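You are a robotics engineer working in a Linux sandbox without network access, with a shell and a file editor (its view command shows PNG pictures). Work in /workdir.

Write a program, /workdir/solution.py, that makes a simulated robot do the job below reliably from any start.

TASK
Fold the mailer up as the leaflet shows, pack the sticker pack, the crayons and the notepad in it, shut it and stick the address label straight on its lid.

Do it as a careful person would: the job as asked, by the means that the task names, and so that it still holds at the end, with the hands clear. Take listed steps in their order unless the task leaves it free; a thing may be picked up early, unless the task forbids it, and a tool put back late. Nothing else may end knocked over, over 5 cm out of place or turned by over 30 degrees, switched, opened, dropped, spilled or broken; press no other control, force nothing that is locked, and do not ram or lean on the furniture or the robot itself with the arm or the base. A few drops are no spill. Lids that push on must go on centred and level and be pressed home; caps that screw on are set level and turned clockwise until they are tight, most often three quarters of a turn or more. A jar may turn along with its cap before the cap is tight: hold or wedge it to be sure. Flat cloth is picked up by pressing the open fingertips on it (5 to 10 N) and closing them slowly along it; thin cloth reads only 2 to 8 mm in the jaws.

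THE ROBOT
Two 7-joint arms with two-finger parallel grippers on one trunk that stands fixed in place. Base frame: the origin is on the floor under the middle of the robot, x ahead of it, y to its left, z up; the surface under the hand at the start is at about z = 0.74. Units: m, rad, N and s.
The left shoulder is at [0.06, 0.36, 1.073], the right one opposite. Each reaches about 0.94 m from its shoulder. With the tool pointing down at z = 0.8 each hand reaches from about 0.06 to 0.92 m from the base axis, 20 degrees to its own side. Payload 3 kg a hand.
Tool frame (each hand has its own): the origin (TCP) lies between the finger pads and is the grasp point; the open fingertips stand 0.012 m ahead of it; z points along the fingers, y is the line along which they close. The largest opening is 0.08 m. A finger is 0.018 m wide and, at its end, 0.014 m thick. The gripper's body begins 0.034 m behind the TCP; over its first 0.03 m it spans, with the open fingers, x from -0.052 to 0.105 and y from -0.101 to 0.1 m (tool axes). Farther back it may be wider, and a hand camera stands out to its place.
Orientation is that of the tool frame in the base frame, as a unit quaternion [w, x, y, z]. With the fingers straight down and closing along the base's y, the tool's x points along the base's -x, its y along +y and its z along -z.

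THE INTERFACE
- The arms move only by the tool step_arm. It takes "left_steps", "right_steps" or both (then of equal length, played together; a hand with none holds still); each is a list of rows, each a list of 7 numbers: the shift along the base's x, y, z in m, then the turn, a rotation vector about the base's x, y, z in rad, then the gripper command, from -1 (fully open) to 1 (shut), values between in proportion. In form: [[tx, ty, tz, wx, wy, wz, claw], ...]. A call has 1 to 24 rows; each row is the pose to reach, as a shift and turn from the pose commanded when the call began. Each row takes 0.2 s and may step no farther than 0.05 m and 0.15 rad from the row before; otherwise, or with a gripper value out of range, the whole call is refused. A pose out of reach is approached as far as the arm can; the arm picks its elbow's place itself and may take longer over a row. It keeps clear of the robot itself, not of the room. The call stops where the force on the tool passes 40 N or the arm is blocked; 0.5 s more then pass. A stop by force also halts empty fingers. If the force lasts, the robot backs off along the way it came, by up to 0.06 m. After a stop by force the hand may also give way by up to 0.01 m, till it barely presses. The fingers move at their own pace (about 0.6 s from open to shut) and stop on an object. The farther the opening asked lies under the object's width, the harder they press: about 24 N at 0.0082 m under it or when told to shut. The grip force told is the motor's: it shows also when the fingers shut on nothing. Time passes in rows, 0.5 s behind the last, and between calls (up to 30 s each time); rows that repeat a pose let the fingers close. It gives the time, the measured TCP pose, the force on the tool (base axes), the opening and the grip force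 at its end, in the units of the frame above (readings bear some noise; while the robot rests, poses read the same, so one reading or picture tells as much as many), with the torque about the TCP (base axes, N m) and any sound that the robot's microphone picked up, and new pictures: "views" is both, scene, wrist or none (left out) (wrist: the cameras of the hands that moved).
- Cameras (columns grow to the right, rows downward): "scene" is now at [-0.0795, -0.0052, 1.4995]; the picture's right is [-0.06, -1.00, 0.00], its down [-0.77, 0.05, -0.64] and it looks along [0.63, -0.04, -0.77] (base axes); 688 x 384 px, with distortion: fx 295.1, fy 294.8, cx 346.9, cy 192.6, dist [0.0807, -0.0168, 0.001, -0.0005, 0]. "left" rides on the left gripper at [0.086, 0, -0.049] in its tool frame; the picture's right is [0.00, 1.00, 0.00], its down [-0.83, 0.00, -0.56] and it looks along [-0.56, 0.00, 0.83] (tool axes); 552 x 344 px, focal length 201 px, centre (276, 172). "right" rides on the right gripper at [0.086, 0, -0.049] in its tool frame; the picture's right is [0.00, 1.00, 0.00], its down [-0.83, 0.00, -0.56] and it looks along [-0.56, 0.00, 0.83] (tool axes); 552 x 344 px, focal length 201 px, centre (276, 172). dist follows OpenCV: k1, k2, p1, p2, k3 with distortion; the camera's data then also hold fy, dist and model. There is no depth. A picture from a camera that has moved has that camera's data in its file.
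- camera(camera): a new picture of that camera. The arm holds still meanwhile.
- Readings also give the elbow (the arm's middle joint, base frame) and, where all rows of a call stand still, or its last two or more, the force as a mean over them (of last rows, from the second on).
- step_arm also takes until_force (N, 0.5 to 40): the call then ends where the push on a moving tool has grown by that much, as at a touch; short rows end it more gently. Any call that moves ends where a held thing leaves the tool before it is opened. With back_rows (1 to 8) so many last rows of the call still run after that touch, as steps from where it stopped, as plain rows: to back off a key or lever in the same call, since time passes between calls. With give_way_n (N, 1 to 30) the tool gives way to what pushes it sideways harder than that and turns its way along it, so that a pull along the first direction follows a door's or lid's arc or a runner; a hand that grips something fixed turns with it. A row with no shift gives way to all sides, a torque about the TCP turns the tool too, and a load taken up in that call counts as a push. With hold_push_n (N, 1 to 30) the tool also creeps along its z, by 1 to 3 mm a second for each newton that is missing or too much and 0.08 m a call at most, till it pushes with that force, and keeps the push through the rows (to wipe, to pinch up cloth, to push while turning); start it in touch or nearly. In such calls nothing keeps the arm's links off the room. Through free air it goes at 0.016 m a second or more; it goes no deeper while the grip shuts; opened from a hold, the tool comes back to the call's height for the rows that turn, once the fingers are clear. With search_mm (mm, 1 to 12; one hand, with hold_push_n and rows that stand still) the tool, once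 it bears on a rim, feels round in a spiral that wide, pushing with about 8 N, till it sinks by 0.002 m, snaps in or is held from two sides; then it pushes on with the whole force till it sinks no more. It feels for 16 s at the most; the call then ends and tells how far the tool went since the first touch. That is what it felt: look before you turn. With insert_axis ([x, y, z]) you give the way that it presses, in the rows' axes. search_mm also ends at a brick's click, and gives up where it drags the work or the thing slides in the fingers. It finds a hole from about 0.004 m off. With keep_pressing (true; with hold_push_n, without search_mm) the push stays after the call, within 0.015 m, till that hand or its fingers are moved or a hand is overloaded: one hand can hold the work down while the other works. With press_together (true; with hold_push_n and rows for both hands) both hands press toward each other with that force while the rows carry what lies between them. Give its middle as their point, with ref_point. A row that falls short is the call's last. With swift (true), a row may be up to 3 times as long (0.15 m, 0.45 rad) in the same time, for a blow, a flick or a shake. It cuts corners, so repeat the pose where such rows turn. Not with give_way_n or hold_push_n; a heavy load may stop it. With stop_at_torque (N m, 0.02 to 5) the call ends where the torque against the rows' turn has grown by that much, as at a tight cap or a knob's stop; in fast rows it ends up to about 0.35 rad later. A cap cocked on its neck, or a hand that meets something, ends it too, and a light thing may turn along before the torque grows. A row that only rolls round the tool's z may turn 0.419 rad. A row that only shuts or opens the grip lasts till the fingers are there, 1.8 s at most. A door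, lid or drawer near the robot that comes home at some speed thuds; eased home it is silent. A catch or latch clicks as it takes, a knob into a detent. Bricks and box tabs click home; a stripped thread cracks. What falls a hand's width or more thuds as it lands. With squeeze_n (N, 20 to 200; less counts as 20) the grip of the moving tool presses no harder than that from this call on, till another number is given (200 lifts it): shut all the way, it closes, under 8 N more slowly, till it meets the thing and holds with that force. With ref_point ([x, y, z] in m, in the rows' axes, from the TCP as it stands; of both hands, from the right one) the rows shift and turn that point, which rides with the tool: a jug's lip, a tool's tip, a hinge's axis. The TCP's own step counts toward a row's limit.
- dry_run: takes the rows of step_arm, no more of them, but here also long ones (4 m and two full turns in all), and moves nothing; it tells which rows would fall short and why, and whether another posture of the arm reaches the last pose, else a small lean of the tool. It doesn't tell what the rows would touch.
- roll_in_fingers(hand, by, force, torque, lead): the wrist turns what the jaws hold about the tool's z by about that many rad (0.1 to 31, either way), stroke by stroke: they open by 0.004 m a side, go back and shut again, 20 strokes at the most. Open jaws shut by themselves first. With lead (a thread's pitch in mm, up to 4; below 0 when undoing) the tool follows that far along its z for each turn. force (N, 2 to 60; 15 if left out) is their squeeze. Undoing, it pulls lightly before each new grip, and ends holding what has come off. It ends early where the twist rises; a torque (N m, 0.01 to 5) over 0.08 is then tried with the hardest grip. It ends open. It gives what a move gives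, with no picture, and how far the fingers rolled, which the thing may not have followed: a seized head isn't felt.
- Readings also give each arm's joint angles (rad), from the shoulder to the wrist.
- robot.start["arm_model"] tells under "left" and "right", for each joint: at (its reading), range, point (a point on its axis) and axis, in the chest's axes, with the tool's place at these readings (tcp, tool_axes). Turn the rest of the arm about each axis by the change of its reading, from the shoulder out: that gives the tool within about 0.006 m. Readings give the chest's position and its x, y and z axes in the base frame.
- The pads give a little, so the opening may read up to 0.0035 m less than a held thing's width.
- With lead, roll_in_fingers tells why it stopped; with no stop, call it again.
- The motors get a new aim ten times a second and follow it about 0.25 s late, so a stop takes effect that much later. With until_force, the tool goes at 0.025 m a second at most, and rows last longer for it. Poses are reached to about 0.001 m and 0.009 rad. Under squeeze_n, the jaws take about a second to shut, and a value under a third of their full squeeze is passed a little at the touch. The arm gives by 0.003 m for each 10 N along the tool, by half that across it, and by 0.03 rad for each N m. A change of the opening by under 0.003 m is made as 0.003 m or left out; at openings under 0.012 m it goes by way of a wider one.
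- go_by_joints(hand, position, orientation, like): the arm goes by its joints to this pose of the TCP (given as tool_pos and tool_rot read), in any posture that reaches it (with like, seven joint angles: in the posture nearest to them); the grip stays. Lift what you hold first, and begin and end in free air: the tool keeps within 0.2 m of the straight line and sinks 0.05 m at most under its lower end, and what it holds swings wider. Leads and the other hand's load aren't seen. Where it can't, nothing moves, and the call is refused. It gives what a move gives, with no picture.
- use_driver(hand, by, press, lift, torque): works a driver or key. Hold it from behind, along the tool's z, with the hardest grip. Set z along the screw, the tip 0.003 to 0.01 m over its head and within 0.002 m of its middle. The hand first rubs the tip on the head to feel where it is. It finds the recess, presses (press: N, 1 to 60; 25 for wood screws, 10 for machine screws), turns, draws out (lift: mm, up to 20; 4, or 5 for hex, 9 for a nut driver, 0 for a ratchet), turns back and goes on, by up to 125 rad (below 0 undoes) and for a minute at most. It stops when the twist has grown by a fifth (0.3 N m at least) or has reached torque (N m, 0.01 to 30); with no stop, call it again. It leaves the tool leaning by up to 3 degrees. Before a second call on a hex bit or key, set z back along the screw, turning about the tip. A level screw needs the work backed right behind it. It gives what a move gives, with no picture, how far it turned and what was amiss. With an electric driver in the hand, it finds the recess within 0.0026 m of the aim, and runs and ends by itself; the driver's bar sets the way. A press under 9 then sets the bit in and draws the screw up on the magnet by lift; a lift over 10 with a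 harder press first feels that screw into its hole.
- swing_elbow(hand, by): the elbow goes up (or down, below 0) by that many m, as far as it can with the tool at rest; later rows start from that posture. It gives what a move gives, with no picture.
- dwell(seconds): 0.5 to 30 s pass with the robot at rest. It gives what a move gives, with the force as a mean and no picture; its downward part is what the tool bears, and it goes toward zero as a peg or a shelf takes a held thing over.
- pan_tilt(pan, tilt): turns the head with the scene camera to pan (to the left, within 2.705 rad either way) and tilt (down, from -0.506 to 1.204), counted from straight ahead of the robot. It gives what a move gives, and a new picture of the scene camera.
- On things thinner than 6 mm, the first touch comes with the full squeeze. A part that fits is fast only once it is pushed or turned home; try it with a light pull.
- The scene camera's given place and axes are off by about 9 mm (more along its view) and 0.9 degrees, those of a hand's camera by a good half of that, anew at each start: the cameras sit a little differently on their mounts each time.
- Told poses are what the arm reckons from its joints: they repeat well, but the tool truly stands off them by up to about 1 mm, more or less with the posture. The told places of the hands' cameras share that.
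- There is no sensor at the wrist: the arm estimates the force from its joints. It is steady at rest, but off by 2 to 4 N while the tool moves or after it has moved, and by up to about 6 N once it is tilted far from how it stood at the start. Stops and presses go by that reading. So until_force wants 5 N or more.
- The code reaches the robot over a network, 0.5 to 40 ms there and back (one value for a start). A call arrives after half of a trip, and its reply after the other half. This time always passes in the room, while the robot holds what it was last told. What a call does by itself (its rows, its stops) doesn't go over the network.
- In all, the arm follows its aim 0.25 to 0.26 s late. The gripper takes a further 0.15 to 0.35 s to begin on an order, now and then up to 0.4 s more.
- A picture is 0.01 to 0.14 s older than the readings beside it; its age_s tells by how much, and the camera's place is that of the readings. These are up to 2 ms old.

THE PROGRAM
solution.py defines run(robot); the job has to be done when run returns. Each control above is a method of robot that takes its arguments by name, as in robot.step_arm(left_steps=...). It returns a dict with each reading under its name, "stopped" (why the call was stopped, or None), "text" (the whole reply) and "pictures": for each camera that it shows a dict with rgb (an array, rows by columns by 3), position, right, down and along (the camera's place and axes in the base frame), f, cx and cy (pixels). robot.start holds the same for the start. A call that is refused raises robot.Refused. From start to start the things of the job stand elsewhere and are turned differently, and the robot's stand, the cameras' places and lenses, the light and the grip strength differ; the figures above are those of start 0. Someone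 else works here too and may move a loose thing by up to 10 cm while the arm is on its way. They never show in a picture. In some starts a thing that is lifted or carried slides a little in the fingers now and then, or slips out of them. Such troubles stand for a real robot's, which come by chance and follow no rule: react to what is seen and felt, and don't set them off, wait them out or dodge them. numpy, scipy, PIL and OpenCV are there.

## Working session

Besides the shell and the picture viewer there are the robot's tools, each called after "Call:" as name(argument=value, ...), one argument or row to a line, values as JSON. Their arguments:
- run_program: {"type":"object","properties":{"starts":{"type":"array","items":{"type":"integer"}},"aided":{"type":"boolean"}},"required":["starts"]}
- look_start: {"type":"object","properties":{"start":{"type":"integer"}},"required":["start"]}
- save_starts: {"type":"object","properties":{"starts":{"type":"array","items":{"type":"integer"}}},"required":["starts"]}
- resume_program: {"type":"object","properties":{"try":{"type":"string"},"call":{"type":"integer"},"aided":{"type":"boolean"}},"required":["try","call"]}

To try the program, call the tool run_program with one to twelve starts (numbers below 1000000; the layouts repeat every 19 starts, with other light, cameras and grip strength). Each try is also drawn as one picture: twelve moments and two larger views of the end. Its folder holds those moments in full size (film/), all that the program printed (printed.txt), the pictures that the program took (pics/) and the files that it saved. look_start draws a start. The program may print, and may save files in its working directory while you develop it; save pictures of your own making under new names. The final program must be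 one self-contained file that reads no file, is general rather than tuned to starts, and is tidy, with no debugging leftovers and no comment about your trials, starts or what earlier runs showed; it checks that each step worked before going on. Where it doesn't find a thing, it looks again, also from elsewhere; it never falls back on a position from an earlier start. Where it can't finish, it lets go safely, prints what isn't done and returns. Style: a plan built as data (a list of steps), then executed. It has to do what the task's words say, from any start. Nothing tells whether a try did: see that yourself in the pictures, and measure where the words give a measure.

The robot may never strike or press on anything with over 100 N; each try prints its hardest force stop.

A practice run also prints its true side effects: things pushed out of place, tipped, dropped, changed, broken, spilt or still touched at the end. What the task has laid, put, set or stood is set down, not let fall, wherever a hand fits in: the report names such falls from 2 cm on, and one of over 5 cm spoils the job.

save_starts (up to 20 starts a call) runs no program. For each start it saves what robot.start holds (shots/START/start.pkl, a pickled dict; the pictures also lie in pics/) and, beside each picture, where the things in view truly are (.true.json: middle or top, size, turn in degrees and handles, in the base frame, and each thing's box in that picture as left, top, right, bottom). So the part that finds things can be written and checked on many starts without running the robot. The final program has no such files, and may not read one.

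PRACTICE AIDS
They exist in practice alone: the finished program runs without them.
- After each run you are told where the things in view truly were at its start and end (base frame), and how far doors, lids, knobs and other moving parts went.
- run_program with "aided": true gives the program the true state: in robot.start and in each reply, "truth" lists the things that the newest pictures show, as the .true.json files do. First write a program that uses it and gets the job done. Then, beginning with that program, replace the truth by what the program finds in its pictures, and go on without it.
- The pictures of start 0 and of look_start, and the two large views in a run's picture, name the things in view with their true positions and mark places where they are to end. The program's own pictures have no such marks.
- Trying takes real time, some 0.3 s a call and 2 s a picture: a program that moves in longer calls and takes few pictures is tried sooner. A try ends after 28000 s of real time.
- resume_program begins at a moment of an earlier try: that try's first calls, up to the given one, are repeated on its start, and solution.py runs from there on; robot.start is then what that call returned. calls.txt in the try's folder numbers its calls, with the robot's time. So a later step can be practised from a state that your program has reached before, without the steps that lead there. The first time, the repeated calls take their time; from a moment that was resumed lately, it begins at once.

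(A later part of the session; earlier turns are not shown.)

```bash
cd /workdir && sed -n 1,420p src/e_job.py
```

```text
# ---------------------------------------------------------------- the job

SET_TIME = 25.0             # s that a crease is held over-bent, so that it stays folded
LABEL_POSTURE = (-0.7, 0.3, 0.3, 2.6, 1.7, 0.95, -0.7)
LID_TOP = 59.5              # mm above the table
LABEL_DROOP = 46.0          # degrees that the label slopes down from the fingers
LABEL_ASIDE = 17.0          # mm that the leaflet shows the label right of the lid's middle
SHELF_ROOM = [(-302, -60, 222, 288, OVER_TRAY), (-178, -122, 222, 275, LOW)]
LID_ROOM = [(60, 284, 228, 298, OVER_TRAY), (158, 245, 225, 297, LOW), (120, 185, 145, 200, OVER_TRAY),
            (-335, -135, -25, 25, OVER_TRAY), (-225, -155, -105, 105, OVER_TRAY)]
HOLD_ROOM = [(-145, -75, -168, 50, OVER_TRAY), (-228, -160, -85, -35, LOW)]
EARS_ROOM = [(200, 268, -30, 100, LOW), (150, 305, -120, 100, OVER_TRAY), (100, 180, 100, 168, OVER_TRAY), (180, 290, 100, 170, OVER_FEEDER)]
SIDE_ROOM = [(100, 222, -60, 60, LOW), (200, 308, -75, -5, LOW), (200, 348, -78, 0, OVER_TRAY), (180, 240, -165, -78, OVER_TRAY),
             (40, 330, 60, 195, OVER_FEEDER)]
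SHUT_ROOM = [(-300, 300, -85, -30, OVER_TRAY), (-110, 20, 110, 235, OVER_FEEDER), (40, 160, -170, -60, OVER_TRAY)]


class Job(Bench):
    """The steps of the job, and the checks on them."""

    def require(self, bends):
        """Looks at the mailer and makes sure that these creases are bent at least so far."""
        self.locate(*bends)
        for name, least in bends.items():
            if self.bends[name] < least:
                raise Trouble(f"the {name} stands at only {self.bends[name]:.0f} degrees")
        self.unsure.clear()

    # -- the back wall

    def lid_shelf(self, angle, aside=0.0):
        """The pose of the open left hand whose lower finger carries the tuck flap, with the back wall bent by `angle`."""
        at = np.array([58 + aside, 59, -20]) + 205 * turn((1, 0, 0), angle)[:, 1]
        return self.mailer.of("left").pose(at, attitude(BEHIND, 48, OUTWARD), WIDEST, (0, -WIDEST / 2, FINGERTIP))

    def lid_pusher(self, hand, angle, aside=0.0, slack=0.0):
        """The pose of a finger behind the lid, with the back wall bent by `angle`."""
        radius = np.interp(angle, [90, 135], [200, 120])
        axes = attitude(BEHIND, np.interp(angle, [90, 135], [42, 22]), np.interp(angle, [80, 125], [0, 90]))
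        _, along, normal = turn((1, 0, 0), angle).T
        at = np.array([np.interp(angle, [80, 115], [58, 32]) + aside, 59, 1.5]) + radius * along - (1.5 + slack) * normal
        return self.mailer.of(hand).pose(at, axes, point=leading_corner(axes, normal))

    def lid_room(self, places, hand):
        """For each place of the mailer, the mm to spare if that hand is to push the lid up."""
        return np.minimum(self.clearance(places, LID_ROOM, hand), self.from_shoulder(places, OTHER[hand], (260, 0)) - 300)

    def make_room_for_walls(self):
        def crowding(places):
            room = np.max([self.lid_room(places, hand) for hand in HANDS], axis=0)
            return self.cramp(places, "left") ** 2 / 60 - 4 * np.minimum(room, 22)
        self.bring_to_edge(BLANK + SHELF_ROOM, crowding)

    def start_back_wall(self):
        """Tips the blank over the table's edge, gets a finger under the lid and bends it up far enough to reach under later."""
        self.make_room_for_walls()
        arms, shelf = self.arms, self.lid_shelf
        tipper, on_base = (self.mailer.pose(at, attitude(BEHIND)) for at in ((-25, -113, 0), (0, -25, CARD)))
        self.approach({"right": [raised(on_base, 140), raised(tipper, 90)], "left": [raised(shelf(17, 38), 70)]})
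        arms.move({"right": [raised(tipper, 9)], "left": [shelf(17, 38)]})
        arms.go("right", raised(tipper, -4), pace=3, rest=2)
        arms.go("left", shelf(17), pace=12)
        arms.go("right", raised(tipper, 20), pace=5)
        arms.go("right", raised(on_base, 40))
        self.press("right", on_base, 15)
        arms.go("left", *map(shelf, span(17, 60, 8)), pace=20, rest=2)
        self.expect({"back wall": 22})
        arms.go("left", *map(shelf, span(60, 21, 8)), shelf(21, 100), pace=20)
        arms.move({"left": [raised(shelf(21, 100), 90)], "right": [raised(on_base, 120)]})

    def raise_back_wall(self):
        arms, rest = self.arms, max(self.bends["back wall"], 20)
        hand = max(("right", "left"), key=lambda hand: min(self.lid_room(self.place(), hand)[0], 20))
        helper, pusher = OTHER[hand], partial(self.lid_pusher, hand)
        lean = 24 * (helper == "right")     # upright so near its shoulder, that wrist would be in the lid's way
        holder = self.mailer.of(helper).pose((188, 0, CARD), attitude(OUTWARD, lean, OUTWARD), 70, (9 * (lean > 0), 0, FINGERTIP))
        self.approach({helper: [raised(holder, 120)]})
        self.press(helper, holder, 16)
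        beside = pusher(rest, 47, 24)
        arms.go(hand, raised(beside, 110), beside)
        arms.go(hand, pusher(rest, 0, 24), pace=12)
        self.expect({"base": 0, "back wall": 84, "lid": 9})
        arms.go(hand, *map(pusher, span(rest, 154, 6)), pace=20)
        arms.wait(SET_TIME)
        arms.go(hand, *map(pusher, span(154, 82, 6)), pace=25)
        arms.move({hand: [pusher(82, 120)], helper: [raised(holder, 110)]})

    # -- the front wall

    def wall_pusher(self, angle, slack=0.0):
        """The pose of a left finger under the front wall, bent by `angle`."""
        along, normal = (np.array([0, -np.cos(a), np.sin(a)]) for a in np.radians([angle, angle + 90]))
        axes = attitude(AHEAD, np.interp(angle, [0, 20], [30, 43]), BEHIND)
        at = np.array([35, -58, 1.5]) - (1.5 + slack) * normal
        at += 58 * along + 10 * axes[:, 2] if angle < 45 else 46 * along
        return self.mailer.of("left").pose(at, axes, point=leading_corner(axes, normal))

    def raise_front_wall(self):
        self.make_room_for_walls()
        arms, pusher = self.arms, self.wall_pusher
        holder = self.mailer.pose((25, 15, CARD), attitude(BEHIND, 42, AHEAD), point=(-9, 0, FINGERTIP))
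        under = pusher(-1, 2)
        before = shifted(under, -12 * self.mailer.axes[:, 1])
        self.approach({"left": [raised(before, 70)], "right": [raised(holder, 100)]})
        arms.move({"left": [before, under], "right": [raised(holder, 30)]})
        self.press("right", holder, 16)
        self.expect({"front wall": 80})
        arms.go("left", *map(pusher, span(0, 128, 10)), pace=12)
        arms.go("left", pusher(140), pace=TOUCH, may_stop=True)     # here the ears meet the side flaps
        arms.wait(SET_TIME)
        arms.go("left", *[pusher(angle, 2) for angle in span(130, 70, 10)], pace=20)
        clear = {"left": raised(pusher(70, 10), 90), "right": raised(holder, 130)}
        arms.move({hand: [pose, self.aside(hand, pose, 70, 20)] for hand, pose in clear.items()})

    # -- the ears

    def front_ear_pusher(self, hand, angle, slack=0.0):
        """The pose of a finger behind the front ear, bent by `angle`."""
        axes, normal = attitude(np.interp(angle, [40, 100], [-55, -75]), 8, -30), heading(angle + 90)
        at = (94.8, -59, 36) + np.interp(angle, [0, 60], [50, 42]) * heading(angle) - (CARD / 2 + slack) * normal
        return self.mailer.of(hand).pose(at, axes, point=leading_corner(axes, normal))

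    def back_ear_pusher(self, hand, angle, slack=0.0):
        """The pose of a hand astride the back ear, bent by `angle`; it keeps in front of the lid."""
        camera, toward, gap = (np.interp(angle, [10, 40, 55, 70, 125, 150], values) for values in
                               ([12, -3, -35, -62, -85, -88], [12, 0, -18, -38, -45, -55], [70, 48, 34, 30, 30, 4]))
        axes, normal = attitude(camera, np.interp(angle, [110, 150], [30, 24]), toward), heading(-angle - 90)
        hinge = (94.8, np.interp(angle, [60, 130], [60, 65]), np.interp(angle, [12, 40], [32, 28]))      # the back wall gives way
        at = hinge + np.interp(angle, [30, 85, 128], [46, 33, 47]) * heading(-angle) - (CARD / 2 + slack) * normal
        return self.mailer.of(hand).pose(at, axes, gap, (leading_corner(axes, normal)[0], -gap / 2, FINGERTIP))

    def fold_ears(self, hand):
        self.take_hold(OTHER[hand], lean=35)
        self.carry(self.way_to_work(EARS_ROOM, hand, FLAPS + BOX + HOLD_ROOM))
        for name, action in ((hand + " back ear", self.fold_back_ear), (hand + " front ear", self.fold_front_ear)):
            if self.bends.get(name, 0) < 70:
                self.expect({name: 84})
                action(hand)

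    def fold_back_ear(self, hand):
        arms, pusher = self.arms, self.back_ear_pusher
        astride = pusher(hand, 0, 12 + 58 / np.tan(np.radians(np.clip(self.bends["back wall"], 68, 90))))
        above = raised(astride, 62)
        arms.go(hand, self.aside(hand, above, 40), above, astride)
        arms.go(hand, *[pusher(hand, angle) for angle in span(0, 163, 12)], pace=12, rest=3, may_stop=True)
        clear = pusher(hand, 78, 10)
        arms.go(hand, *[pusher(hand, angle, 3) for angle in span(163, 85, 15)], clear, drawn_back(clear, 50), pace=20)
        arms.go(hand, shifted(arms.aim[hand], self.mailer.of(hand).axes @ (70, -20, 60)))
        self.park()

    def fold_front_ear(self, hand):
        arms, pusher = self.arms, self.front_ear_pusher
        arms.go(hand, raised(pusher(hand, 0, 14), 70), pusher(hand, 0, 14))
        arms.go(hand, *[pusher(hand, angle) for angle in span(0, 150, 15)], pace=12, rest=3)
        clear = pusher(hand, 68, 15)
        arms.go(hand, *[pusher(hand, angle, 3) for angle in span(150, 75, 15)], clear, raised(clear, 50), pace=20)

    # -- the sides

    def side_shelf(self, hand, tip, lean=42.0, gap=WIDEST, along=-42.0):
        """The pose of an open hand, leaning outward, with the outer finger's tip at `tip` (X, height)."""
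        return self.mailer.of(hand).pose((tip[0], along, tip[1]), attitude(BEHIND, lean, OUTWARD), gap, (0, -gap / 2, FINGERTIP))

    def side_pusher(self, hand, angle):
        """The pose of the outer finger just above the outer wall, bent by `angle`."""
        tip = (98.3, 0) + 58 * heading(angle)[:2] + 27 * heading(angle + 36)[:2]
        return self.side_shelf(hand, tip, *(np.interp(angle, [25, 85], v) for v in ([42, 22], [WIDEST, 55], [-30, -5])))

    def roller(self, hand, pad, height, gap):
        """The pose with the inner finger's pad at X = `pad` and its tip at that height."""
        return self.mailer.of(hand).pose((pad, -6, height), attitude(BEHIND), gap, (0, gap / 2, FINGERTIP))

    def fold_side(self, hand):
        first = self.bends.get(OTHER[hand] + " outer wall", 0) < 45
        self.take_hold(OTHER[hand], lean=35 if first else 0)
        self.carry(self.way_to_work(SIDE_ROOM, hand, BOX + (FLAPS[:1] + HOLD_ROOM if first else SIDE_ROOM[:1])))
        if self.bends.get(hand + " outer wall", 0) < 25:
            self.raise_side(hand)
        if self.bends["back wall"] < 83:
            self.square_back_wall(hand)
        self.roll_side(hand)

    def raise_side(self, hand):
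        """Tips the mailer to get a finger under the side flap, and bends the outer wall up."""
        arms, helper = self.arms, OTHER[hand]
        aside = self.side_shelf(hand, (232, 14))
        arms.go(hand, raised(aside, 60))
        arms.move({hand: [aside], helper: [self.wall_grip(helper, lift=40)]}, pace=12, rest=1)
        arms.go(hand, self.side_shelf(hand, (206, 14)), pace=8)
        arms.move({helper: [self.wall_grip(helper, lift=5)], hand: [self.side_shelf(hand, (199, 25))]}, pace=8)
        arms.go(helper, self.wall_grip(helper, lift=-3), pace=TOUCH)
        self.expect({hand + " outer wall": 40})
        arms.go(hand, *[self.side_pusher(hand, angle) for angle in span(12, 75, 8)], pace=10, rest=1)
        arms.go(hand, *[self.side_pusher(hand, angle) for angle in span(75, 28, 8)], pace=20)

    def square_back_wall(self, hand):
        """Pushes the lid from behind, so that the back wall stands as upright as its crease allows."""
        arms = self.arms
        def behind(angle, out):
            at = (out, 59 + 195 * np.cos(np.radians(angle)), 195)
            return self.mailer.of(hand).pose(at, attitude(BEHIND, 42, OUTWARD), point=(9, 14, FINGERTIP))
        back = min(68, self.bends["back wall"] - 4)
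        arms.go(hand, opened(raised(arms.aim[hand], 50), 40), behind(95, 165), behind(back, 150), behind(back, 55))
        arms.go(hand, behind(103, 55), pace=12, rest=2)
        arms.go(hand, behind(80, 55), pace=12)
        arms.go(hand, behind(80, 165))
        self.bends["back wall"] = 86

    def roll_side(self, hand):
        """Rolls the inner wall over the ears, clamps it to the outer wall and presses it till its two tabs click into their slots."""
        arms, clicks = self.arms, self.arms.clicks
        def roller(*stations, **options):
            arms.go(hand, *[self.roller(hand, *station) for station in stations], **options)
        rolling = (102, 79, 65), (84, 68, 65), (72, 58, 65), (62, 46, 65), (60, 28, 65), (62, 20, 65)
        if self.bends.get(hand + " inner wall", 0) < 20:
            roller((215, 150, 30), (210, 68, 30))
            roller((165, 78, 30), (125, 84, 30), *rolling, pace=7)
        else:       # a side that has sprung back hangs over the ears, so its outer wall has to stand up first
            shelf = partial(self.side_shelf, hand, along=-6)
            arms.go(hand, self.roller(hand, 215, 150, 30), shelf((165, 110), 25, 70), shelf((165, 42), 25, 70))
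            arms.go(hand, shelf((130, 42), 25, 70), shelf((105, 45), 25, 70), shelf((105, 45), 12, 55), pace=6, swing=0.07)
            roller((57, 43, 48), (60, 28, 46), (62, 20, 44), pace=6, swing=0.07)
        self.expect(side_bends(hand, SPRUNG))
        roller((74, 20, 28), (86, 21, 18), pace=2)
        for height in (12, 11, 10, 9):
            roller((95, 22, 0), pace=2, rest=3, may_stop=True)
            if arms.opening(hand) < 3 * CARD + 1.5:
                roller((95, height, 0), pace=2, rest=3, may_stop=True, squeeze_n=20)
                roller((95, 19, 0), pace=4, squeeze_n=200)
            roller((86, 21, 18), rest=2)
            if arms.clicks >= clicks + 2:
                roller((86, 5, 18), pace=2, rest=3, may_stop=True)       # the palm seats the wall's top
                roller((80, 24, 30), (80, 90, 30))
                break
        else:
            roller(*reversed(rolling), pace=12)
            if not self.attempt:
                raise Trouble("the tabs have not both clicked in")
        self.bends.update({hand + " front ear": 90, hand + " back ear": 90, **side_bends(hand, LATCHED)})
        roller((200, 140, 60))

    # -- packing

    def make_room_to_pack(self):
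        """Stands the box where the arm passes its open lid on the way to the tray."""
        def crowding(places):
            items = np.array([item.origin[:2] for item in self.items.values()]) - places[:, None, :2]
            left = -(items * np.stack([np.cos(np.radians(places[:, 2:])), np.sin(np.radians(places[:, 2:]))], -1)).sum(-1)
            return 1500 * np.maximum(0.28 - left.min(1), 0)
        self.take_hold("left", lean=0)
        self.carry(self.way_to_work([(-160, 160, -35, 35, OVER_TRAY)], "right", BOX, ["left"], crowding))
        self.let_go()

    @staticmethod
    def item_grip(frame, at, gap):
        return frame.pose(at, attitude(BEHIND, 10, BEHIND), gap)

    def pick_item(self, name):
        arms, item = self.arms, ITEMS[name]
        width = item.size[0]
        self.seek_item(name, self.look("left", "scene"))
        for _ in range(3):
            top = Frame(self.items[name].origin, wrap(self.items[name].yaw + 115, 180) - 115)
            arms.go("left", self.item_grip(top, (0, 0, 110), width + 14), rest=1)
            self.seek_item(name, self.look("left"))
            if np.linalg.norm(top.local(self.items[name].origin)) < 20:
                break
        top = Frame(self.items[name].origin, top.yaw + wrap(self.items[name].yaw - top.yaw, 180))
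        arms.go("left", self.item_grip(top, (0, 0, 25), width + 14))
        arms.go("left", self.item_grip(top, (0, 0, -8), width + 14), pace=10)
        if abs(arms.grip("left", width - 10) - width) > 5:
            raise Trouble(f"the fingers did not close on the {name}")
        self.loads["left"] = name, arms.aim["left"]
        arms.go("left", raised(arms.aim["left"], 30), pace=15)
        self.require_held(name)

    def require_held(self, name):
        self.forget_lost_items()
        if "left" not in self.loads:
            raise Trouble(f"the fingers have lost the {name}")

    def pack(self, name, x, floor):
        """Lays an item into the box at that X, on what is `floor` mm high there."""
        arms, (width, _, height) = self.arms, ITEMS[name].size
        if "left" not in self.loads:
            if self.attempt and self.seen_in_box(name):
                return
            self.pick_item(name)
        def at(*point, gap=width - 10):
            return self.item_grip(self.mailer, point, gap)
        self.approach({"left": [at(-260, -50, 45), at(-165, -50, 45)]})
        self.require_held(name)
        arms.go("left", at(-160, -50, 82), at(x, -30, 82), at(x, -4, 78))
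        arms.go("left", at(x, 0, 62), at(x, 2, floor + height - 7.5), pace=8)
        self.require_held(name)
        arms.grip("left", width + 8)
        del self.loads["left"]
        arms.go("left", at(x, -5, 70, gap=width + 8), at(x, -45, 110, gap=width + 8))

    def seen_in_box(self, name):
        """Looks into the box from above and parks the hand again."""
        self.arms.go("left", self.item_grip(self.mailer, (0, -45, 110), WIDEST), rest=1)
        view = self.look("left")[0]
        places = self.mailer.local(view.at_height(item_pixels(view, ITEMS[name]), TABLE + 0.025))
        self.arms.go("left", self.item_grip(self.mailer, (-260, -50, 120), WIDEST))
        self.locate()
        return len(places) > 100 and (np.abs(places.mean(0)[:2]) < (75, 45)).all()

    def require_packed(self, name):
        if not self.seen_in_box(name):
            raise Trouble(f"no sign of the {name} in the box")

    # -- shutting

    def make_room_to_shut(self):
        if self.clearance(self.place(), SHUT_ROOM) < 12 or any(self.cramp(self.place(), hand) > 20 for hand in HANDS):
            self.take_hold("left", lean=0)
            self.carry(self.way_to_work(SHUT_ROOM, "right", BOX))
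            self.let_go()

    def on_panel(self, name, point, bends):
        """Where a point of the flat blank lies in the formed box with these further bends."""
        axes, shift = fold({"back wall": 90, **bends})[name]
        return axes @ np.array(point, float) + shift

    def flap_grip(self, hand, lid, flap=0.0, gap=0.0):
        """The pose of a hand that pinches the tuck flap, with the lid and the flap bent so far."""
        at = self.on_panel("tuck flap", (40, 258, CARD / 2), {"lid": lid, "tuck flap": flap})
        return self.mailer.of(hand).pose(at, attitude(OUTWARD, lid + flap, BEHIND), gap)

    def hold_lid(self, hand):
        """Pinches the tuck flap and leans on it: the box is too light to stay where it is by itself."""
        arms, astride = self.arms, self.flap_grip(hand, self.bends["lid"], self.bends.get("tuck flap", 0), 50)
        self.approach({hand: [raised(arms.aim[hand], 70), drawn_back(astride, 50)]})
        arms.go(hand, astride, pace=20)
        if not 1.0 < arms.grip(hand, 0) < 8.0:
            raise Trouble("the tuck flap is not between the fingers")
        arms.go(hand, raised(arms.aim[hand], -2.5))

    def wing_pusher(self, hand, angle, slack=0.0):
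        """The pose of an open hand whose inner finger is behind a lid wing, bent by `angle`."""
        axes = attitude(BEHIND, 30, np.interp(angle, [0, 100], [-10, -38]))
        at = self.on_panel("right lid wing", (125, 192, -slack), {"lid": self.bends["lid"], "right lid wing": angle})
        return self.mailer.of(hand).pose(at, axes, WIDEST, (leading_corner(axes, heading(-angle - 90))[0], WIDEST / 2 + 14, FINGERTIP))

    def fold_wing(self, hand):
        arms, helper, pusher = self.arms, OTHER[hand], partial(self.wing_pusher, hand)
        self.hold_lid(helper)
        behind = pusher(min(self.bends.get(hand + " lid wing", 0), 60), 14)
        arms.go(hand, self.aside(hand, behind, 60, 40), self.aside(hand, behind, 30), behind)
        self.expect({hand + " lid wing": 89})
        arms.go(hand, *map(pusher, span(0, 171, 12)), pace=10, rest=3)
        clear = pusher(76, 12)
        arms.go(hand, *[pusher(angle, 3) for angle in span(171, 85, 15)], clear, self.aside(hand, clear, 60, 30), pace=20)
        arms.go(helper, raised(arms.aim[helper], 2.5))
        arms.grip(helper, 40)
        arms.go(helper, raised(arms.aim[helper], 45), raised(self.parked(helper), 70))

    def flap_cage(self, flap, lid=-14.0):
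        """The pose of the open left hand with the tuck flap's edge in the corner between its palm and its front finger."""
        at = self.on_panel("tuck flap", (45, 283, CARD / 2), {"lid": lid, "tuck flap": flap})
        return self.mailer.of("left").pose(at, attitude(OUTWARD, np.interp(flap, [12, 100, 125], [-14, 8, 23]), BEHIND), 66, (0, 31, PALM))

    def crease_flap(self):
        """Starts the tuck flap's bend in a pinch and then pushes it end on: a push across it would only shut the lid."""
        arms, lid, flap = self.arms, self.bends["lid"], self.bends.get("tuck flap", 0)
        if flap < 20:
            self.hold_lid("left")
            self.expect({"lid": 0, "tuck flap": 20})
            arms.go("left", *[self.flap_grip("left", lid - share * (lid + 14), 38 * share) for share in span(0, 1, 0.2)], pace=8)
            arms.grip("left", 66)
            flap = 12
        else:
            around = opened(self.flap_cage(flap, lid + 4), WIDEST)
            arms.go("left", raised(arms.aim["left"], 90), raised(around, 80), raised(around, 10))
        self.expect({"lid": 0, "tuck flap": 58})
        arms.go("left", raised(self.flap_cage(flap), 8), pace=10)
        arms.go("left", *map(self.flap_cage, span(flap, 120, 12)), pace=5, rest=2)
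        arms.go("left", *map(self.flap_cage, span(120, 60, 15)), pace=15)

    def lid_clamp(self, lid, radius, tilt, gap):
        """The pose of the left hand, tilted against the lid, whose rear fingertip lies on it `radius` mm from its hinge."""
        at = self.on_panel("lid", (45, 117.1 + radius, 0), {"lid": lid})
        return self.mailer.of("left").pose(at, attitude(OUTWARD, lid - tilt, BEHIND), gap, (0, -gap / 2, FINGERTIP))

    def clamp_lid(self, lid):
        """Closes the left hand in on the lid and the tuck flap. Only its tip may meet the flap, whose edge would stick on a pad."""
        arms, clamp = self.arms, partial(self.lid_clamp, lid)
        arms.go("left", clamp(86, 56, WIDEST), pace=10, rest=1)
        for station in (78, 64, WIDEST), (66, 62, WIDEST), (62, 59, 78), (58, 56, 76), (58, 51, 68), (58, 46, 61), (58, 46, 55):
            arms.go("left", clamp(*station), pace=3, swing=0.05, rest=1)
        if arms.grip_force("left") > 9:
            arms.grip("left", WIDEST)
            raise Trouble("the tuck flap is jammed between the fingers")

    def tuck_flap_in(self):
        """One finger lowers the lid while the other keeps the tuck flap bent. The right hand holds the box down meanwhile."""
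        arms, clamp, lid = self.arms, self.lid_clamp, self.bends["lid"]
        holder = self.mailer.pose((87, -67, LID_TOP), attitude(INWARD, 55, OUTWARD), point=(-9, 0, FINGERTIP))
        beside, near = self.aside("right", holder, 70, 60), self.aside("right", holder, 10, 14)
        self.approach({"right": [beside]})
        arms.go("right", near)
        self.press("right", holder, 18)
        if lid < 25:
            lid = 8
            self.crease_flap()
        else:
            lid = min(lid + 4, 56)
            arms.go("left", raised(arms.aim["left"], 60), drawn_back(clamp(lid, 86, 56, WIDEST), 70))
        self.clamp_lid(lid)
        self.expect(SHUT)
        arms.go("left", *[clamp(angle, 58, 46, 55) for angle in span(lid, 56, 8)], pace=8, swing=0.07)
        arms.go("left", clamp(65, 56, 51, 55), clamp(72, 55, 60, 55), pace=3, swing=0.05, rest=1)
        arms.go("right", near, beside, pace=20)
        arms.go("left", clamp(76, 54, 68, 62), pace=3, swing=0.05, rest=1)

    def shut_lid(self):
        arms, clamp = self.arms, partial(self.lid_clamp, gap=WIDEST)
```

```bash
cd /workdir && sed -n 420,520p src/e_job.py; cat src/f_plan.py; cat harness.py
```

```text
        arms, clamp = self.arms, partial(self.lid_clamp, gap=WIDEST)
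        if self.bends["lid"] < 70:
            self.tuck_flap_in()
        else:
            self.approach({"left": [drawn_back(clamp(76, 54, 68), 70)]})
        arms.go("left", clamp(76, 54, 68), pace=15, rest=2)
        arms.go("left", clamp(84, 56, 74), clamp(94, 56, 84), pace=3, rest=5)
        arms.go("left", drawn_back(arms.aim["left"], 70), pace=15)

    # -- the label

    @staticmethod
    def label_grip(frame, at, gap=0.0):
        """The pose of the right hand with its pads sloping down toward the label's far end and their foremost corner at `at`."""
        axes = turn(turn((1, 0, 0), -40) @ UP, 50) @ attitude(INWARD, 50, BEHIND)
        return frame.pose(at, axes, gap, (-9, 0, FINGERTIP))

    def peel_label(self):
        arms = self.arms
        arms.go("right", self.label.pose((0, -20, 130), attitude(BEHIND), 40), rest=2)
        self.seek_label(self.look("right"))
        grip = partial(self.label_grip, self.label)
        arms.go("right", self.label.pose((40, -70, 150), attitude(BEHIND), 40))
        arms.take_posture("right", LABEL_POSTURE, grip((0, -70, 90)))
        arms.go("right", grip((0, -70, 3), 40))
        arms.go("right", grip((0, -28, 3), 40), pace=8)
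        arms.go("right", grip((0, -28, 3)), rest=4)
        self.loads["right"] = "label", arms.aim["right"]
        arms.go("right", *[grip((0, y, z)) for y, z in ((-24, 15), (-18, 35), (-5, 60), (-5, 100))], pace=4)

    def sight_label(self, plane, lookouts, start=-np.inf):
        """Finds the label in that plane over the lid with the left hand's camera."""
        for pose in lookouts:
            self.arms.go("left", pose, rest=2)
            found = find_label(self.look("left")[0], plane, 75, 45, start)
            if found:
                return found
        return None

    def straightened(self, pose, plane):
        """The right hand's pose, changed so that the label that it holds comes to lie as the frame `plane`."""
        lookouts = [self.mailer.of("left").pose((x, y, 200), attitude(INWARD, 34, OUTWARD), WIDEST) for x, y in ((85, 65), (100, 85))]
        found = self.sight_label(plane, lookouts, -10)
        if not found and not self.attempt:
            raise Trouble("the label is not seen in the fingers")
        x, y, angle = found or (0, 0, 0)
        slip = np.array([x, y, 0]) - np.clip([x, y, 0], -7, 7)      # less than that may be the camera's error
        rotation = turn(plane.axes[:, 2], -angle)
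        return Pose(plane.origin + rotation @ (pose.place - plane.world(slip)), rotation @ pose.axes, pose.gap)

    def stick_label(self):
        """Lays the label on the lid from its far end on and holds it down while the fingers leave it."""
        arms = self.arms
        if "right" not in self.loads or self.label_on_feeder(*self.look("right")):
            self.peel_label()
        def corner(slope):
            return np.array([LABEL_ASIDE, 44, LID_TOP]) - 71 * turn((1, 0, 0), -slope)[:, 1]
        def laying(slope, gap=0.0):
            way = corner(slope) - shown + gap / 2 * turn((1, 0, 0), -40) @ UP
            return opened(shifted(held, self.mailer.axes @ way), gap)
        shown = corner(LABEL_DROOP) + 20 * UP
        held = self.label_grip(self.mailer, shown)
        self.approach({"right": [self.aside("right", held, 90, 50)]}, pace=25)
        arms.go("right", held, pace=20)
        plane = Frame(self.mailer.world(shown + 32 * turn((1, 0, 0), -LABEL_DROOP)[:, 1]), self.mailer.yaw)
        held = self.straightened(held, plane.sloped(LABEL_DROOP))
        holder = self.mailer.of("left").pose((17 - LABEL_ASIDE, 26, LID_TOP), attitude(OUTWARD, 27, OUTWARD), point=(9, 0, FINGERTIP))
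        arms.go("left", self.aside("left", arms.aim["left"], 70), self.aside("left", holder, 90, 90))
        arms.go("right", held, *map(laying, span(LABEL_DROOP, 12, 7)), pace=3)
        arms.go("left", raised(holder, 30))
        self.press("left", holder, 12)
        arms.go("right", laying(12, 7), laying(12, 14), rest=3)
        del self.loads["right"]
        away = shifted(arms.aim["right"], self.mailer.axes @ (10, -40, 0))
        arms.go("right", away, pace=4)
        arms.move({"right": [self.aside("right", away, 120, 120)], "left": [raised(holder, 40)]})
        self.retire({"right": self.parked("right")})

    def smooth_label(self):
        """Dabs the whole label down, from its middle to its ends; a stroke would drag the light box along."""
        for gap in (0, 28, 56):
            for x in (0, -20, 20):
                dab = self.mailer.of("left").pose((x - LABEL_ASIDE, 0, LID_TOP - gap / 40), attitude(OUTWARD), gap)
                self.arms.go("left", raised(dab, 14), rest=1)
                self.press("left", dab, 12)
                self.arms.go("left", raised(dab, 14))
        self.arms.go("left", raised(dab, 90))

    def require_label(self, askew):
        """Makes sure that the label lies on the shut lid, turned by no more than `askew` degrees."""
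        lid = Frame(self.mailer.world((LABEL_ASIDE, 0, LID_TOP)), self.mailer.yaw)
        found = self.sight_label(lid, [lid.of("left").pose((x, 0, 130), attitude(OUTWARD), WIDEST) for x in (10, 50, 90)])
        self.require({"tuck flap": 80, "lid": 84})
        if not found:
            raise Trouble("the label is not seen on the lid")
        if abs(wrap(lid.yaw + found[2] - self.mailer.yaw)) > askew:
            raise Trouble("the label is not straight")

    # -- troubles

    def back_off(self):
        """Takes the hands clear of everything, with whatever they still carry, and looks at the mailer afresh."""
        arms = self.arms
        self.forget_lost_items()
        for hand in self.free_hands():
            if arms.tip(hand)[2] < TABLE + 0.23:
                if hand not in self.loads and arms.aim[hand].gap < 30:
                    arms.grip(hand, 30, may_stop=True)
                arms.go(hand, drawn_back(arms.aim[hand], 90), pace=20, may_stop=True)
        if self.holder:
            self.let_go()
        self.park()
        if self.room:
            self.locate(*self.unsure)

    def put_down(self):
        """Sets what the hands carry back where they took it."""
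        for hand, (_, pose) in self.loads.items():
            self.arms.go(hand, raised(pose, 80), raised(pose, 1), pace=20, may_stop=True)
            self.arms.grip(hand, pose.gap + 24)
            self.arms.go(hand, drawn_back(self.arms.aim[hand], 80))


# ---------------------------------------------------------------- the plan

Step = namedtuple("Step", "what action check")
TRIES = 3


def call(method, *arguments):
    return lambda job: method(job, *arguments)


PLAN = [
    Step("find the things on the table", Job.survey, None),
    Step("lift the lid off the table", Job.start_back_wall, call(Job.require, {"back wall": 14})),
    Step("fold up the front wall", Job.raise_front_wall, call(Job.require, {"front wall": 66})),
    Step("fold up the back wall", Job.raise_back_wall, call(Job.require, {"back wall": 74})),
    *[Step(f"fold in the {hand} ears", call(Job.fold_ears, hand), call(Job.require, {hand + " back ear": 66, hand + " front ear": 66}))
      for hand in ("right", "left")],
    *[Step(f"roll the {hand} side over the ears", call(Job.fold_side, hand), call(Job.require, {hand + " outer wall": 78}))
      for hand in ("left", "right")],
    Step("stand the box clear of the tray", Job.make_room_to_pack, Job.locate),
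    *[Step(f"pack the {name}", call(Job.pack, name, x, floor), call(Job.require_packed, name))
      for name, x, floor in (("sticker pack", 40, CARD), ("crayons", -40, CARD), ("notepad", 40, CARD + 17))],
    Step("stand the box clear for shutting", Job.make_room_to_shut, Job.locate),
    *[Step(f"fold in the {hand} wing", call(Job.fold_wing, hand), call(Job.require, {hand + " lid wing": 70})) for hand in HANDS],
    Step("shut the lid", Job.shut_lid, call(Job.require, {"tuck flap": 80, "lid": 84})),
    Step("stick the label on the lid", Job.stick_label, call(Job.require_label, 45)),
    Step("press the label down", Job.smooth_label, call(Job.require_label, 6)),
]


def execute(job, plan):
    """Runs the steps in order, each with its check, and gives those that are left undone."""
    for number, step in enumerate(plan):
        for job.attempt in range(TRIES):
            try:
                if job.attempt:
                    job.back_off()
                step.action(job)
                if step.check:
                    step.check(job)
                break
            except (Trouble, job.robot.Refused) as trouble:
                print(f"{step.what}: {trouble}")
        else:
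            return plan[number:]
    return []


def run(robot):
    job = Job(robot)
    undone = execute(job, PLAN)
    for ending in (job.back_off, job.put_down) if undone else ():
        try:
            ending()
        except (Trouble, robot.Refused) as trouble:
            print(f"letting go: {trouble}")
    print("Not done: " + "; ".join(step.what for step in undone) if undone else "The mailer is packed, shut and labelled.")


# ================================================================ PRACTICE HARNESS
import pickle, zlib, base64, time, traceback
_f=lambda v:','.join(f'{x:.0f}' for x in v)
_ab=lambda n:''.join(w[0] for w in n.split()).upper()+('n' if 'inner' in n else '')
class Counting:
    def __init__(s,robot,job,n): s._r=robot; s.n=n; s._job=job; s.start=robot.start; s.Refused=robot.Refused
    def __getattr__(s,k):
        f=getattr(s._r,k)
        def g(**a):
            try: r=f(**a)
            except s._r.Refused as e: s._job.log('REFUSED',k,str(e)[:300]); raise
            s.n+=1; s._job.logcall(k,a,r); return r
        return g
class Logged(Job):
    soft=True; watch={}; stepno=0; busy=False
    KEEP=('gains','unsure','mounts','bends','edge','items','label','mailer','holder','lean','loads')
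    def __init__(s,robot,state=None):
        s.logf=open('log.txt','w'); s.fullf=open('full.txt','w'); s.T={}; s.fresh={}; s.t=0
        st=pickle.loads(zlib.decompress(base64.b64decode(state))) if state else None
        c=Counting(robot,s,st['n'] if st else 0)
        if st: c.start={**st['start'],**{k:v for k,v in robot.start.items()}}
        Job.__init__(s,c)
        if st:
            un=lambda v:Frame(*v[1:]) if isinstance(v,tuple) and len(v) and isinstance(v[0],str) and v[0]=='F' else Pose(*v[1:]) if isinstance(v,tuple) and len(v) and isinstance(v[0],str) and v[0]=='P' else {k:un(x) for k,x in v.items()} if isinstance(v,dict) else tuple(map(un,v)) if isinstance(v,tuple) else v
            for k,v in st['job'].items(): setattr(s,k,un(v))
            s.arms.aim=un(st['aim']); s.room=Room.__new__(Room); s.room.gaps=[g.astype(float) for g in st['gaps']]
    def dump(s,name):
        pk=lambda v:('F',v.origin.tolist(),v.yaw,v.side) if isinstance(v,Frame) else ('P',*v) if isinstance(v,Pose) else {k:pk(x) for k,x in v.items()} if isinstance(v,dict) else tuple(map(pk,v)) if isinstance(v,tuple) else v
        if s.room: open(name,'wb').write(zlib.compress(pickle.dumps(dict(n=s.robot.n,job={k:pk(getattr(s,k)) for k in s.KEEP if hasattr(s,k)},aim=pk(s.arms.aim),gaps=[np.clip(g,-120,120).astype(np.int8) for g in s.room.gaps],start={k:v for k,v in s.robot.start.items() if k not in('pictures','truth')}))))
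    def log(s,*a): print(*a,file=s.logf,flush=True); print(*a,file=s.fullf,flush=True)
    def state(s,r):
        m=s.mailer; o=[]
        for h in HANDS:
            ax=Rotation.from_quat(np.roll(r[h+'_tool_rot'],-1)).as_matrix()
            o.append(f"{h[0]} {_f(m.local(np.array(r[h+'_tool_pos'])+ax[:,2]*.012))} F {_f(np.array(r[h+'_wrist_force'])@m.axes)} o{1000*r[h+'_opening']:.1f}"+(f" g{r[h+'_grip_force']:.0f}" if r[h+'_grip_force']>2 else ''))
        return ' | '.join(o)
    def logcall(s,k,a,r):
        T=r.get('truth') or []
        if isinstance(T,dict): T=T.get('things',T)
        if k=='camera':
            for t in T: s.T[t['name']]=s.fresh[t['name']]=t
        if k in('camera','dry_run') or 'left_tool_pos' not in r: return
        s.t=r['time']; t=r.get('text','')
        extra=[l for l in t.split('\n') if l.strip() and not l.startswith(('time','left_','right_','chest','head pan','stopped','stops so far')) and 'joints allow' not in l and 'icture' not in l]
        if k in('swing_elbow','go_by_joints','pan_tilt'): extra=[]
        fr=sys._getframe(2); names=[]
        while fr and len(names)<2:
            if 'Job' in fr.f_code.co_qualname or 'Bench' in fr.f_code.co_qualname: names.append(f'{fr.f_code.co_name}:{fr.f_lineno}')
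            fr=fr.f_back
        line=f"{s.robot.n} t={s.t:.0f} {'' if k=='step_arm' else k+' '}{names[0] if names else ''} {s.state(r)} {(r.get('stopped') or '')[:90]} {' '.join(extra)[:160]}"
        big=max(np.linalg.norm(r[h+'_wrist_force']) for h in HANDS)>30
        if extra or r.get('stopped') or big: s.log(line)
        else: print(line,file=s.fullf,flush=True)
        print('      q',*[np.round(r[h+'_joint angles'],1) for h in HANDS],file=s.fullf)
        if k=='step_arm' and not s.busy and (cams:=next((s.watch[w] for w in (s.stepno,*[n.split(':')[0] for n in names]) if w in s.watch),None)):
            s.busy=True; s.fresh={}
            for c in cams: s.robot.camera(camera=c)
            print('      #',s.robot.n,s.truth(),file=s.fullf,flush=True); s.busy=False
    def truth(s):
        o=[]; F=s.mailer
        if 'mailer' in s.fresh:
            m=s.fresh['mailer']; F=Frame([*m['centre'][:2],.74],m['yaw']); o.append(f"M[{_f(s.mailer.local(m['centre']))} y{wrap(m['yaw']-s.mailer.yaw):.1f} t{m['tilt']}]")
        for n in ('order tray','label feeder'):
            if n in s.fresh:
                c=np.array(s.fresh[n]['centre'][:2]); c0=s.__dict__.setdefault('was',{}).setdefault(n,c)
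                if np.linalg.norm(c-c0)>.003: o.append(f'PUSHED {n} {_f(1000*(c-c0))}'); s.was[n]=c
        if 'mailer back wall' not in s.fresh:
            for n in ('mailer lid','mailer left back ear','mailer right back ear'):
                if n in s.fresh and 'pivot' in s.fresh[n]:
                    p=F.local(s.fresh[n]['pivot']); o.append(f"bw~{np.degrees(np.arctan2(p[2]-1.5,p[1]-59)):.0f}"); break
        for n,t in sorted(s.fresh.items()):
            if 'now' in t and abs(t['now'])>2 and not (s.stepno>8 and abs(t['now']-90)<4 and 'lid' not in n and 'tuck' not in n): o.append(f"{_ab(n[7:])}={t['now']:.0f}")
            elif n in (*ITEMS,'address label') and 'centre' in t and (np.abs(F.local(t['centre'])[:2])<(130,100)).all(): o.append(f"{n[:4]}[{_f(F.local(t['centre']))} y{wrap(t.get('yaw',0)-F.yaw,180):.0f} t{t.get('tilt')}]")
        return ' '.join(o)
    def look(s,*c): s.fresh={}; return Job.look(s,*c)
    def _match(s,*a):
        r=Job._match(s,*a); s.shares.append(round(float(r[2]),2)); return r
    def locate(s,*g):
        s.shares=[]
        try: Job.locate(s,*g)
        except Trouble as e:
            s.log('  LOCATE FAILED',e,s.shares,s.truth())
            if not(s.soft and 'mailer' in s.fresh and 'clearly' in str(e)): raise
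            m=s.fresh['mailer']; s.mailer=Frame([*m['centre'][:2],.74],m['yaw']); s.bends.update({n[7:]:t['now'] for n,t in s.fresh.items() if 'now' in t})
        s.log(f"  #{s.robot.n} t={s.t:.0f} at {s.mailer.origin[0]:.3f},{s.mailer.origin[1]:.3f},{wrap(s.mailer.yaw+90):.0f} {s.shares}",' '.join(f'{_ab(n)}:{s.bends[n]:.0f}' for n in dict.fromkeys([*g,'back wall','lid','base']) if s.bends.get(n)),'||',s.truth())
    def require(s,names):
        try: Job.require(s,names)
        except Trouble as e:
            tr=[s.fresh.get('mailer '+n,{}).get('now') for n in names]
            if not(s.soft and 'only' in str(e) and all(v is not None and v>=least for v,least in zip(tr,names.values()))): raise
            s.log('  FALSE ALARM',e); s.bends.update(zip(names,tr))
    def require_packed(s,name):
        try: Job.require_packed(s,name)
        except Trouble as e:
            t=s.fresh.get(name)
            if not(s.soft and 'in the box' in str(e) and t and (np.abs(s.mailer.local(t['centre'])[:2])<(75,45)).all()): raise
            s.log('  FALSE ALARM',e); s.arms.go("left", s.item_grip(s.mailer, (-260, -50, 120), WIDEST)); s.locate()
    def seek_item(s,name,views=()):
        Job.seek_item(s,name,views); t=s.T.get(name)
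        if t and s.stepno: s.log(f"  {name} err {_f(s.items[name].local(t['centre']))} y{wrap(t['yaw']-90-s.items[name].yaw,180):.0f}")
    def sight_label(s,plane,*a):
        r=Job.sight_label(s,plane,*a); t=s.T.get('address label')
        s.log('  sight',None if r is None else np.round(r,1),f"true {np.round(plane.local(t['centre']),1)} y{wrap(t['yaw']-s.mailer.yaw,180):.1f} t{t.get('tilt')}" if t else ''); return r
    def seek_label(s,views=()):
        Job.seek_label(s,views); t=s.T.get('address label')
        if t: s.log(f"  label err {np.round(s.label.local(t['centre']),1)} y{wrap(t['yaw']-s.label.yaw,180):.1f}")
import sys
def practise(robot,first=0,last=99,state=None,watch={},soft=True,tries=2,plan=None):
    global TRIES
    TRIES=tries; job=Logged(robot,state); job.watch=watch; job.soft=soft
    def marked(k,step):
        def action(j):
            j.stepno=k; j.log(f'== {k} {step.what} (call {j.robot.n}, t={j.t:.0f}{", AGAIN" if j.attempt else ""})')
            if not j.attempt: j.dump(f'state{k:02d}.pkl')
            guard(step.action,j)
        def guard(f,j):
            try: f(j)
            except Trouble as e: j.log('  TROUBLE',e); raise
        def check(j):
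            if step.check:
                j.dump(f'state{k:02d}c.pkl'); guard(step.check,j)
        return step._replace(action=action,check=check)
    try: undone=execute(job,[marked(k,p) for k,p in enumerate(plan or PLAN)][first:last+1])
    except Exception: job.log(traceback.format_exc()); raise
    job.log('END',f'call {job.robot.n} t={job.t:.0f}',[u.what for u in undone][:1]); job.dump('stateEND.pkl')
    return job
```

```bash
cd /workdir && grep -n "roll_side\|roller\|TROUBLE" runs/084_start129/log.txt | head -60; sed -n 200,275p runs/084_start129/log.txt | cut -c1-220
```

```text
21:  TROUBLE the tabs have not both clicked in
25:291 t=457 roller:1227 l -95,-6,21 F -10,-6,26 o9.2 g21 | r 65,-61,38 F 2,-1,16 o2.8 g42  heard: click, click
30:338 t=524 roller:1227 l -79,-58,33 F 1,-0,6 o2.8 g42 | r 95,-5,22 F 6,-3,24 o9.2 g22  heard: click, click
```

```bash
cd /workdir && grep -v '^      q' runs/084_start129/full.txt | awk '$1>=228 && $1<=300 || /==|TROUBLE/' | cut -c1-200 | sed -n 1,90p
```

```text
== 0 find the things on the table (call 0, t=0)
== 1 lift the lid off the table (call 15, t=14)
== 2 fold up the front wall (call 69, t=84)
== 3 fold up the back wall (call 95, t=138)
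== 4 fold in the right ears (call 125, t=202)
== 5 fold in the left ears (call 162, t=256)
== 6 roll the left side over the ears (call 206, t=321)
228 t=360 roller:1227 l -96,-6,52 F 0,-1,5 o65.2 | r 68,-59,38 F 6,1,6 o2.8 g42  
229 t=362 roller:1227 l -94,-6,21 F 1,-0,3 o65.4 | r 67,-59,38 F 3,0,8 o2.8 g42  
230 t=364 roller:1227 l -94,-6,21 F 5,-2,-1 o18.4 g2 | r 64,-59,38 F -0,-0,8 o2.8 g42  
231 t=366 roller:1227 l -95,-6,22 F 0,-1,-0 o9.0 g42 | r 66,-59,38 F 1,0,8 o2.8 g42  
232 t=369 roller:1227 l -95,-6,21 F -6,-5,20 o9.2 g22 | r 65,-59,38 F 0,2,6 o2.8 g42  
233 t=370 roller:1227 l -95,-6,21 F -0,-1,3 o9.0 g42 | r 66,-59,38 F 0,1,8 o2.8 g42  
234 t=372 roller:1227 l -95,-6,22 F -0,-1,0 o18.0 | r 66,-59,38 F 1,1,7 o2.8 g42  
235 t=373 roller:1227 l -95,-6,23 F 0,-0,-0 o9.0 g42 | r 65,-59,38 F -0,1,7 o2.8 g42  
236 t=375 roller:1227 l -94,-5,22 F -8,-6,25 o9.2 g22 | r 65,-59,38 F 0,2,5 o2.8 g42  
237 t=376 roller:1227 l -95,-6,22 F -0,1,4 o9.0 g42 | r 65,-59,38 F 0,1,7 o2.8 g42  
238 t=377 roller:1227 l -95,-6,22 F -0,-0,-0 o18.0 | r 66,-59,38 F -1,1,7 o2.8 g42  
239 t=379 roller:1227 l -95,-6,23 F 0,0,-0 o9.0 g42 | r 65,-59,38 F 0,1,7 o2.8 g42  
240 t=381 roller:1227 l -94,-6,21 F -8,-5,26 o9.2 g22 | r 65,-59,38 F -0,2,5 o2.8 g42  
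241 t=382 roller:1227 l -95,-5,21 F -1,2,4 o9.0 g42 | r 66,-59,38 F -0,1,7 o2.8 g42  
242 t=384 roller:1227 l -95,-7,21 F -0,1,0 o18.0 | r 66,-59,38 F -1,1,7 o2.8 g42  
243 t=385 roller:1227 l -95,-7,22 F 1,1,0 o9.0 g42 | r 65,-59,38 F -0,1,7 o2.8 g42  
244 t=388 roller:1227 l -94,-6,20 F -7,-5,26 o9.2 g22 | r 66,-59,38 F 0,2,5 o2.8 g42  
245 t=389 roller:1227 l -95,-6,20 F 0,-1,1 o9.0 g42 | r 66,-59,38 F 0,1,7 o2.8 g42  
246 t=390 roller:1227 l -95,-6,22 F 0,-0,-1 o18.0 | r 66,-59,38 F 2,1,7 o2.8 g42  
247 t=393 roller:1227 l -134,-6,80 F 1,1,-1 o64.4 | r 66,-59,38 F -0,0,7 o2.8 g42  
  TROUBLE the tabs have not both clicked in
248 t=395 back_off:1540 l -134,-7,170 F -0,-0,-0 o64.4 | r 66,-59,38 F 1,1,6 o2.8 g42  
249 t=397 let_go:1005 l -134,-7,169 F -0,-0,-0 o64.4 | r 66,-59,38 F 2,1,-1 o56.2  
250 t=399 let_go:1007 l -134,-6,169 F 0,0,1 o64.4 | r 100,-102,115 F 0,2,-2 o56.2  
251 t=401 go_by_joints retire:762 l -449,39,250 F 1,-1,1 o64.4 | r 101,-102,115 F 1,1,-2 o56.2  
252 t=404 go_by_joints retire:762 l -449,39,250 F 0,-1,0 o64.4 | r 367,-107,250 F 1,2,-1 o56.2  
253 t=405 retire:764 l -400,31,200 F -1,-1,0 o80.0 | r 317,-99,200 F 2,-0,0 o80.0  
254 t=406 retire:764 l -400,31,200 F -1,-0,0 o80.0 | r 317,-99,200 F 2,-0,-0 o80.0  
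== 6 roll the left side over the ears (call 257, t=406, AGAIN)
258 t=407 take_hold:981 l -401,32,200 F -1,-0,0 o80.0 | r 309,-147,250 F 0,2,0 o80.0  
259 t=410 go_by_joints take_hold:982 l -401,32,200 F -0,-0,0 o80.0 | r 101,-102,119 F 3,-0,-2 o80.0  
260 t=412 approach:860 l -401,32,200 F 0,0,1 o80.0 | r 66,-77,88 F 3,-1,-1 o56.0  
264 t=413 take_hold:984 l -401,32,200 F -0,-0,0 o80.0 | r 66,-59,39 F 2,-2,-2 o56.0  
265 t=415 take_hold:986 l -401,32,200 F -0,-0,0 o80.0 | r 66,-59,38 F 2,-0,-2 o2.8 g42  
266 t=416 carry:997 l -401,32,200 F -0,-0,1 o80.0 | r 66,-58,38 F 2,-4,22 o2.8 g43  
267 t=417 retire:764 l -401,32,200 F -0,-0,0 o80.0 | r 66,-58,38 F 2,-0,14 o2.8 g42  
270 t=419 square_back_wall:1217 l -326,42,228 F -1,-0,1 o26.4 | r 65,-60,38 F -1,-2,18 o2.8 g42  
271 t=420 square_back_wall:1217 l -251,47,206 F -1,-1,0 o13.4 | r 65,-60,38 F 0,-2,18 o2.8 g42  
272 t=422 square_back_wall:1217 l -65,140,186 F -1,-1,1 o0.0 g30 | r 65,-60,38 F -0,-2,18 o2.8 g42  
273 t=425 square_back_wall:1218 l -67,25,186 F -1,3,1 o0.0 g30 | r 65,-62,38 F 2,-5,18 o2.8 g42  
274 t=427 square_back_wall:1219 l -65,101,186 F -1,-3,2 o0.0 g30 | r 65,-61,38 F 0,-3,18 o2.8 g42  
275 t=428 square_back_wall:1220 l -175,101,185 F -1,-2,1 o0.0 g29 | r 65,-61,38 F 0,-2,17 o2.8 g42  
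276 t=430 roll_side:1234 l -202,47,167 F -1,0,1 o15.0 | r 65,-61,38 F 1,-2,16 o2.8 g42  
277 t=433 roll_side:1234 l -133,-7,56 F -1,-1,1 o70.0 | r 65,-61,38 F 0,-3,19 o2.8 g42  
278 t=436 roll_side:1235 l -78,-6,51 F -1,0,1 o55.0 | r 65,-61,38 F 0,-2,16 o2.8 g42  
279 t=438 roller:1227 l -84,-6,20 F -0,-0,1 o45.0 | r 65,-61,38 F 1,-2,16 o2.8 g42  
280 t=440 swing_elbow roller:1227 l -84,-6,20 F -1,1,-0 o45.0 | r 65,-61,38 F 1,-2,17 o2.8 g42  
281 t=441 roller:1227 l -94,-6,22 F 1,-0,-0 o17.6 | r 65,-61,38 F 1,-2,16 o2.8 g42  
282 t=442 roller:1227 l -95,-6,21 F -2,0,0 o9.0 g42 | r 65,-61,38 F 1,-2,17 o2.8 g42  
283 t=445 roller:1227 l -95,-6,21 F -9,-4,23 o9.2 g22 | r 65,-61,38 F 2,-1,16 o2.8 g43  
284 t=446 roller:1227 l -95,-6,21 F -4,-1,7 o9.0 g42 | r 65,-61,38 F 2,-2,17 o2.8 g42  
285 t=447 roller:1227 l -95,-7,21 F -1,0,-1 o18.0 | r 65,-61,38 F 2,-3,18 o2.8 g42  
286 t=448 roller:1227 l -95,-6,21 F -4,-0,-0 o9.0 g42 | r 65,-61,38 F 1,-2,17 o2.8 g42  
287 t=451 roller:1227 l -95,-6,21 F -11,-5,23 o9.2 g21 | r 65,-61,38 F 2,-1,16 o2.8 g42  
288 t=452 roller:1227 l -95,-6,21 F -5,-1,4 o9.0 g42 | r 65,-61,38 F 2,-2,17 o2.8 g42  
289 t=453 roller:1227 l -95,-6,21 F -1,-1,-0 o18.0 | r 65,-61,38 F 1,-1,14 o2.8 g42  
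290 t=454 roller:1227 l -95,-6,21 F -2,-1,-0 o9.0 g42 | r 65,-61,38 F 2,-2,17 o2.8 g42  
291 t=457 roller:1227 l -95,-6,21 F -10,-6,26 o9.2 g21 | r 65,-61,38 F 2,-1,16 o2.8 g42  heard: click, click
292 t=458 roller:1227 l -95,-6,20 F -4,-2,6 o9.0 g42 | r 65,-61,38 F 2,-1,15 o2.8 g42  
293 t=459 roller:1227 l -95,-6,21 F -1,-1,1 o18.0 | r 65,-61,38 F 2,-1,16 o2.8 g42  
294 t=462 roller:1227 l -93,-6,15 F -6,-5,23 o18.0 | r 65,-61,38 F 2,-1,16 o2.8 g42  
295 t=463 roller:1227 l -95,-6,89 F -1,-0,-0 o30.0 | r 65,-61,38 F 2,-2,16 o2.8 g42  
296 t=464 roller:1227 l -230,-7,140 F -0,0,0 o60.0 | r 65,-61,38 F 1,-2,15 o2.8 g42  
297 t=466 go_by_joints retire:762 l -450,48,250 F 1,1,-0 o60.0 | r 65,-61,38 F 1,-2,16 o2.8 g42  
298 t=468 retire:764 l -400,37,200 F -0,-0,0 o80.0 | r 65,-60,38 F 2,-1,13 o2.8 g42  
== 7 roll the right side over the ears (call 300, t=468)
== 8 stand the box clear of the tray (call 347, t=535)
== 9 pack the sticker pack (call 359, t=546)
== 10 pack the crayons (call 392, t=580)
== 11 pack the notepad (call 426, t=615)
== 12 stand the box clear for shutting (call 461, t=652)
== 13 fold in the left wing (call 482, t=672)
== 14 fold in the right wing (call 507, t=707)
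== 15 shut the lid (call 529, t=735)
== 16 stick the label on the lid (call 583, t=805)
== 17 press the label down (call 636, t=879)
```

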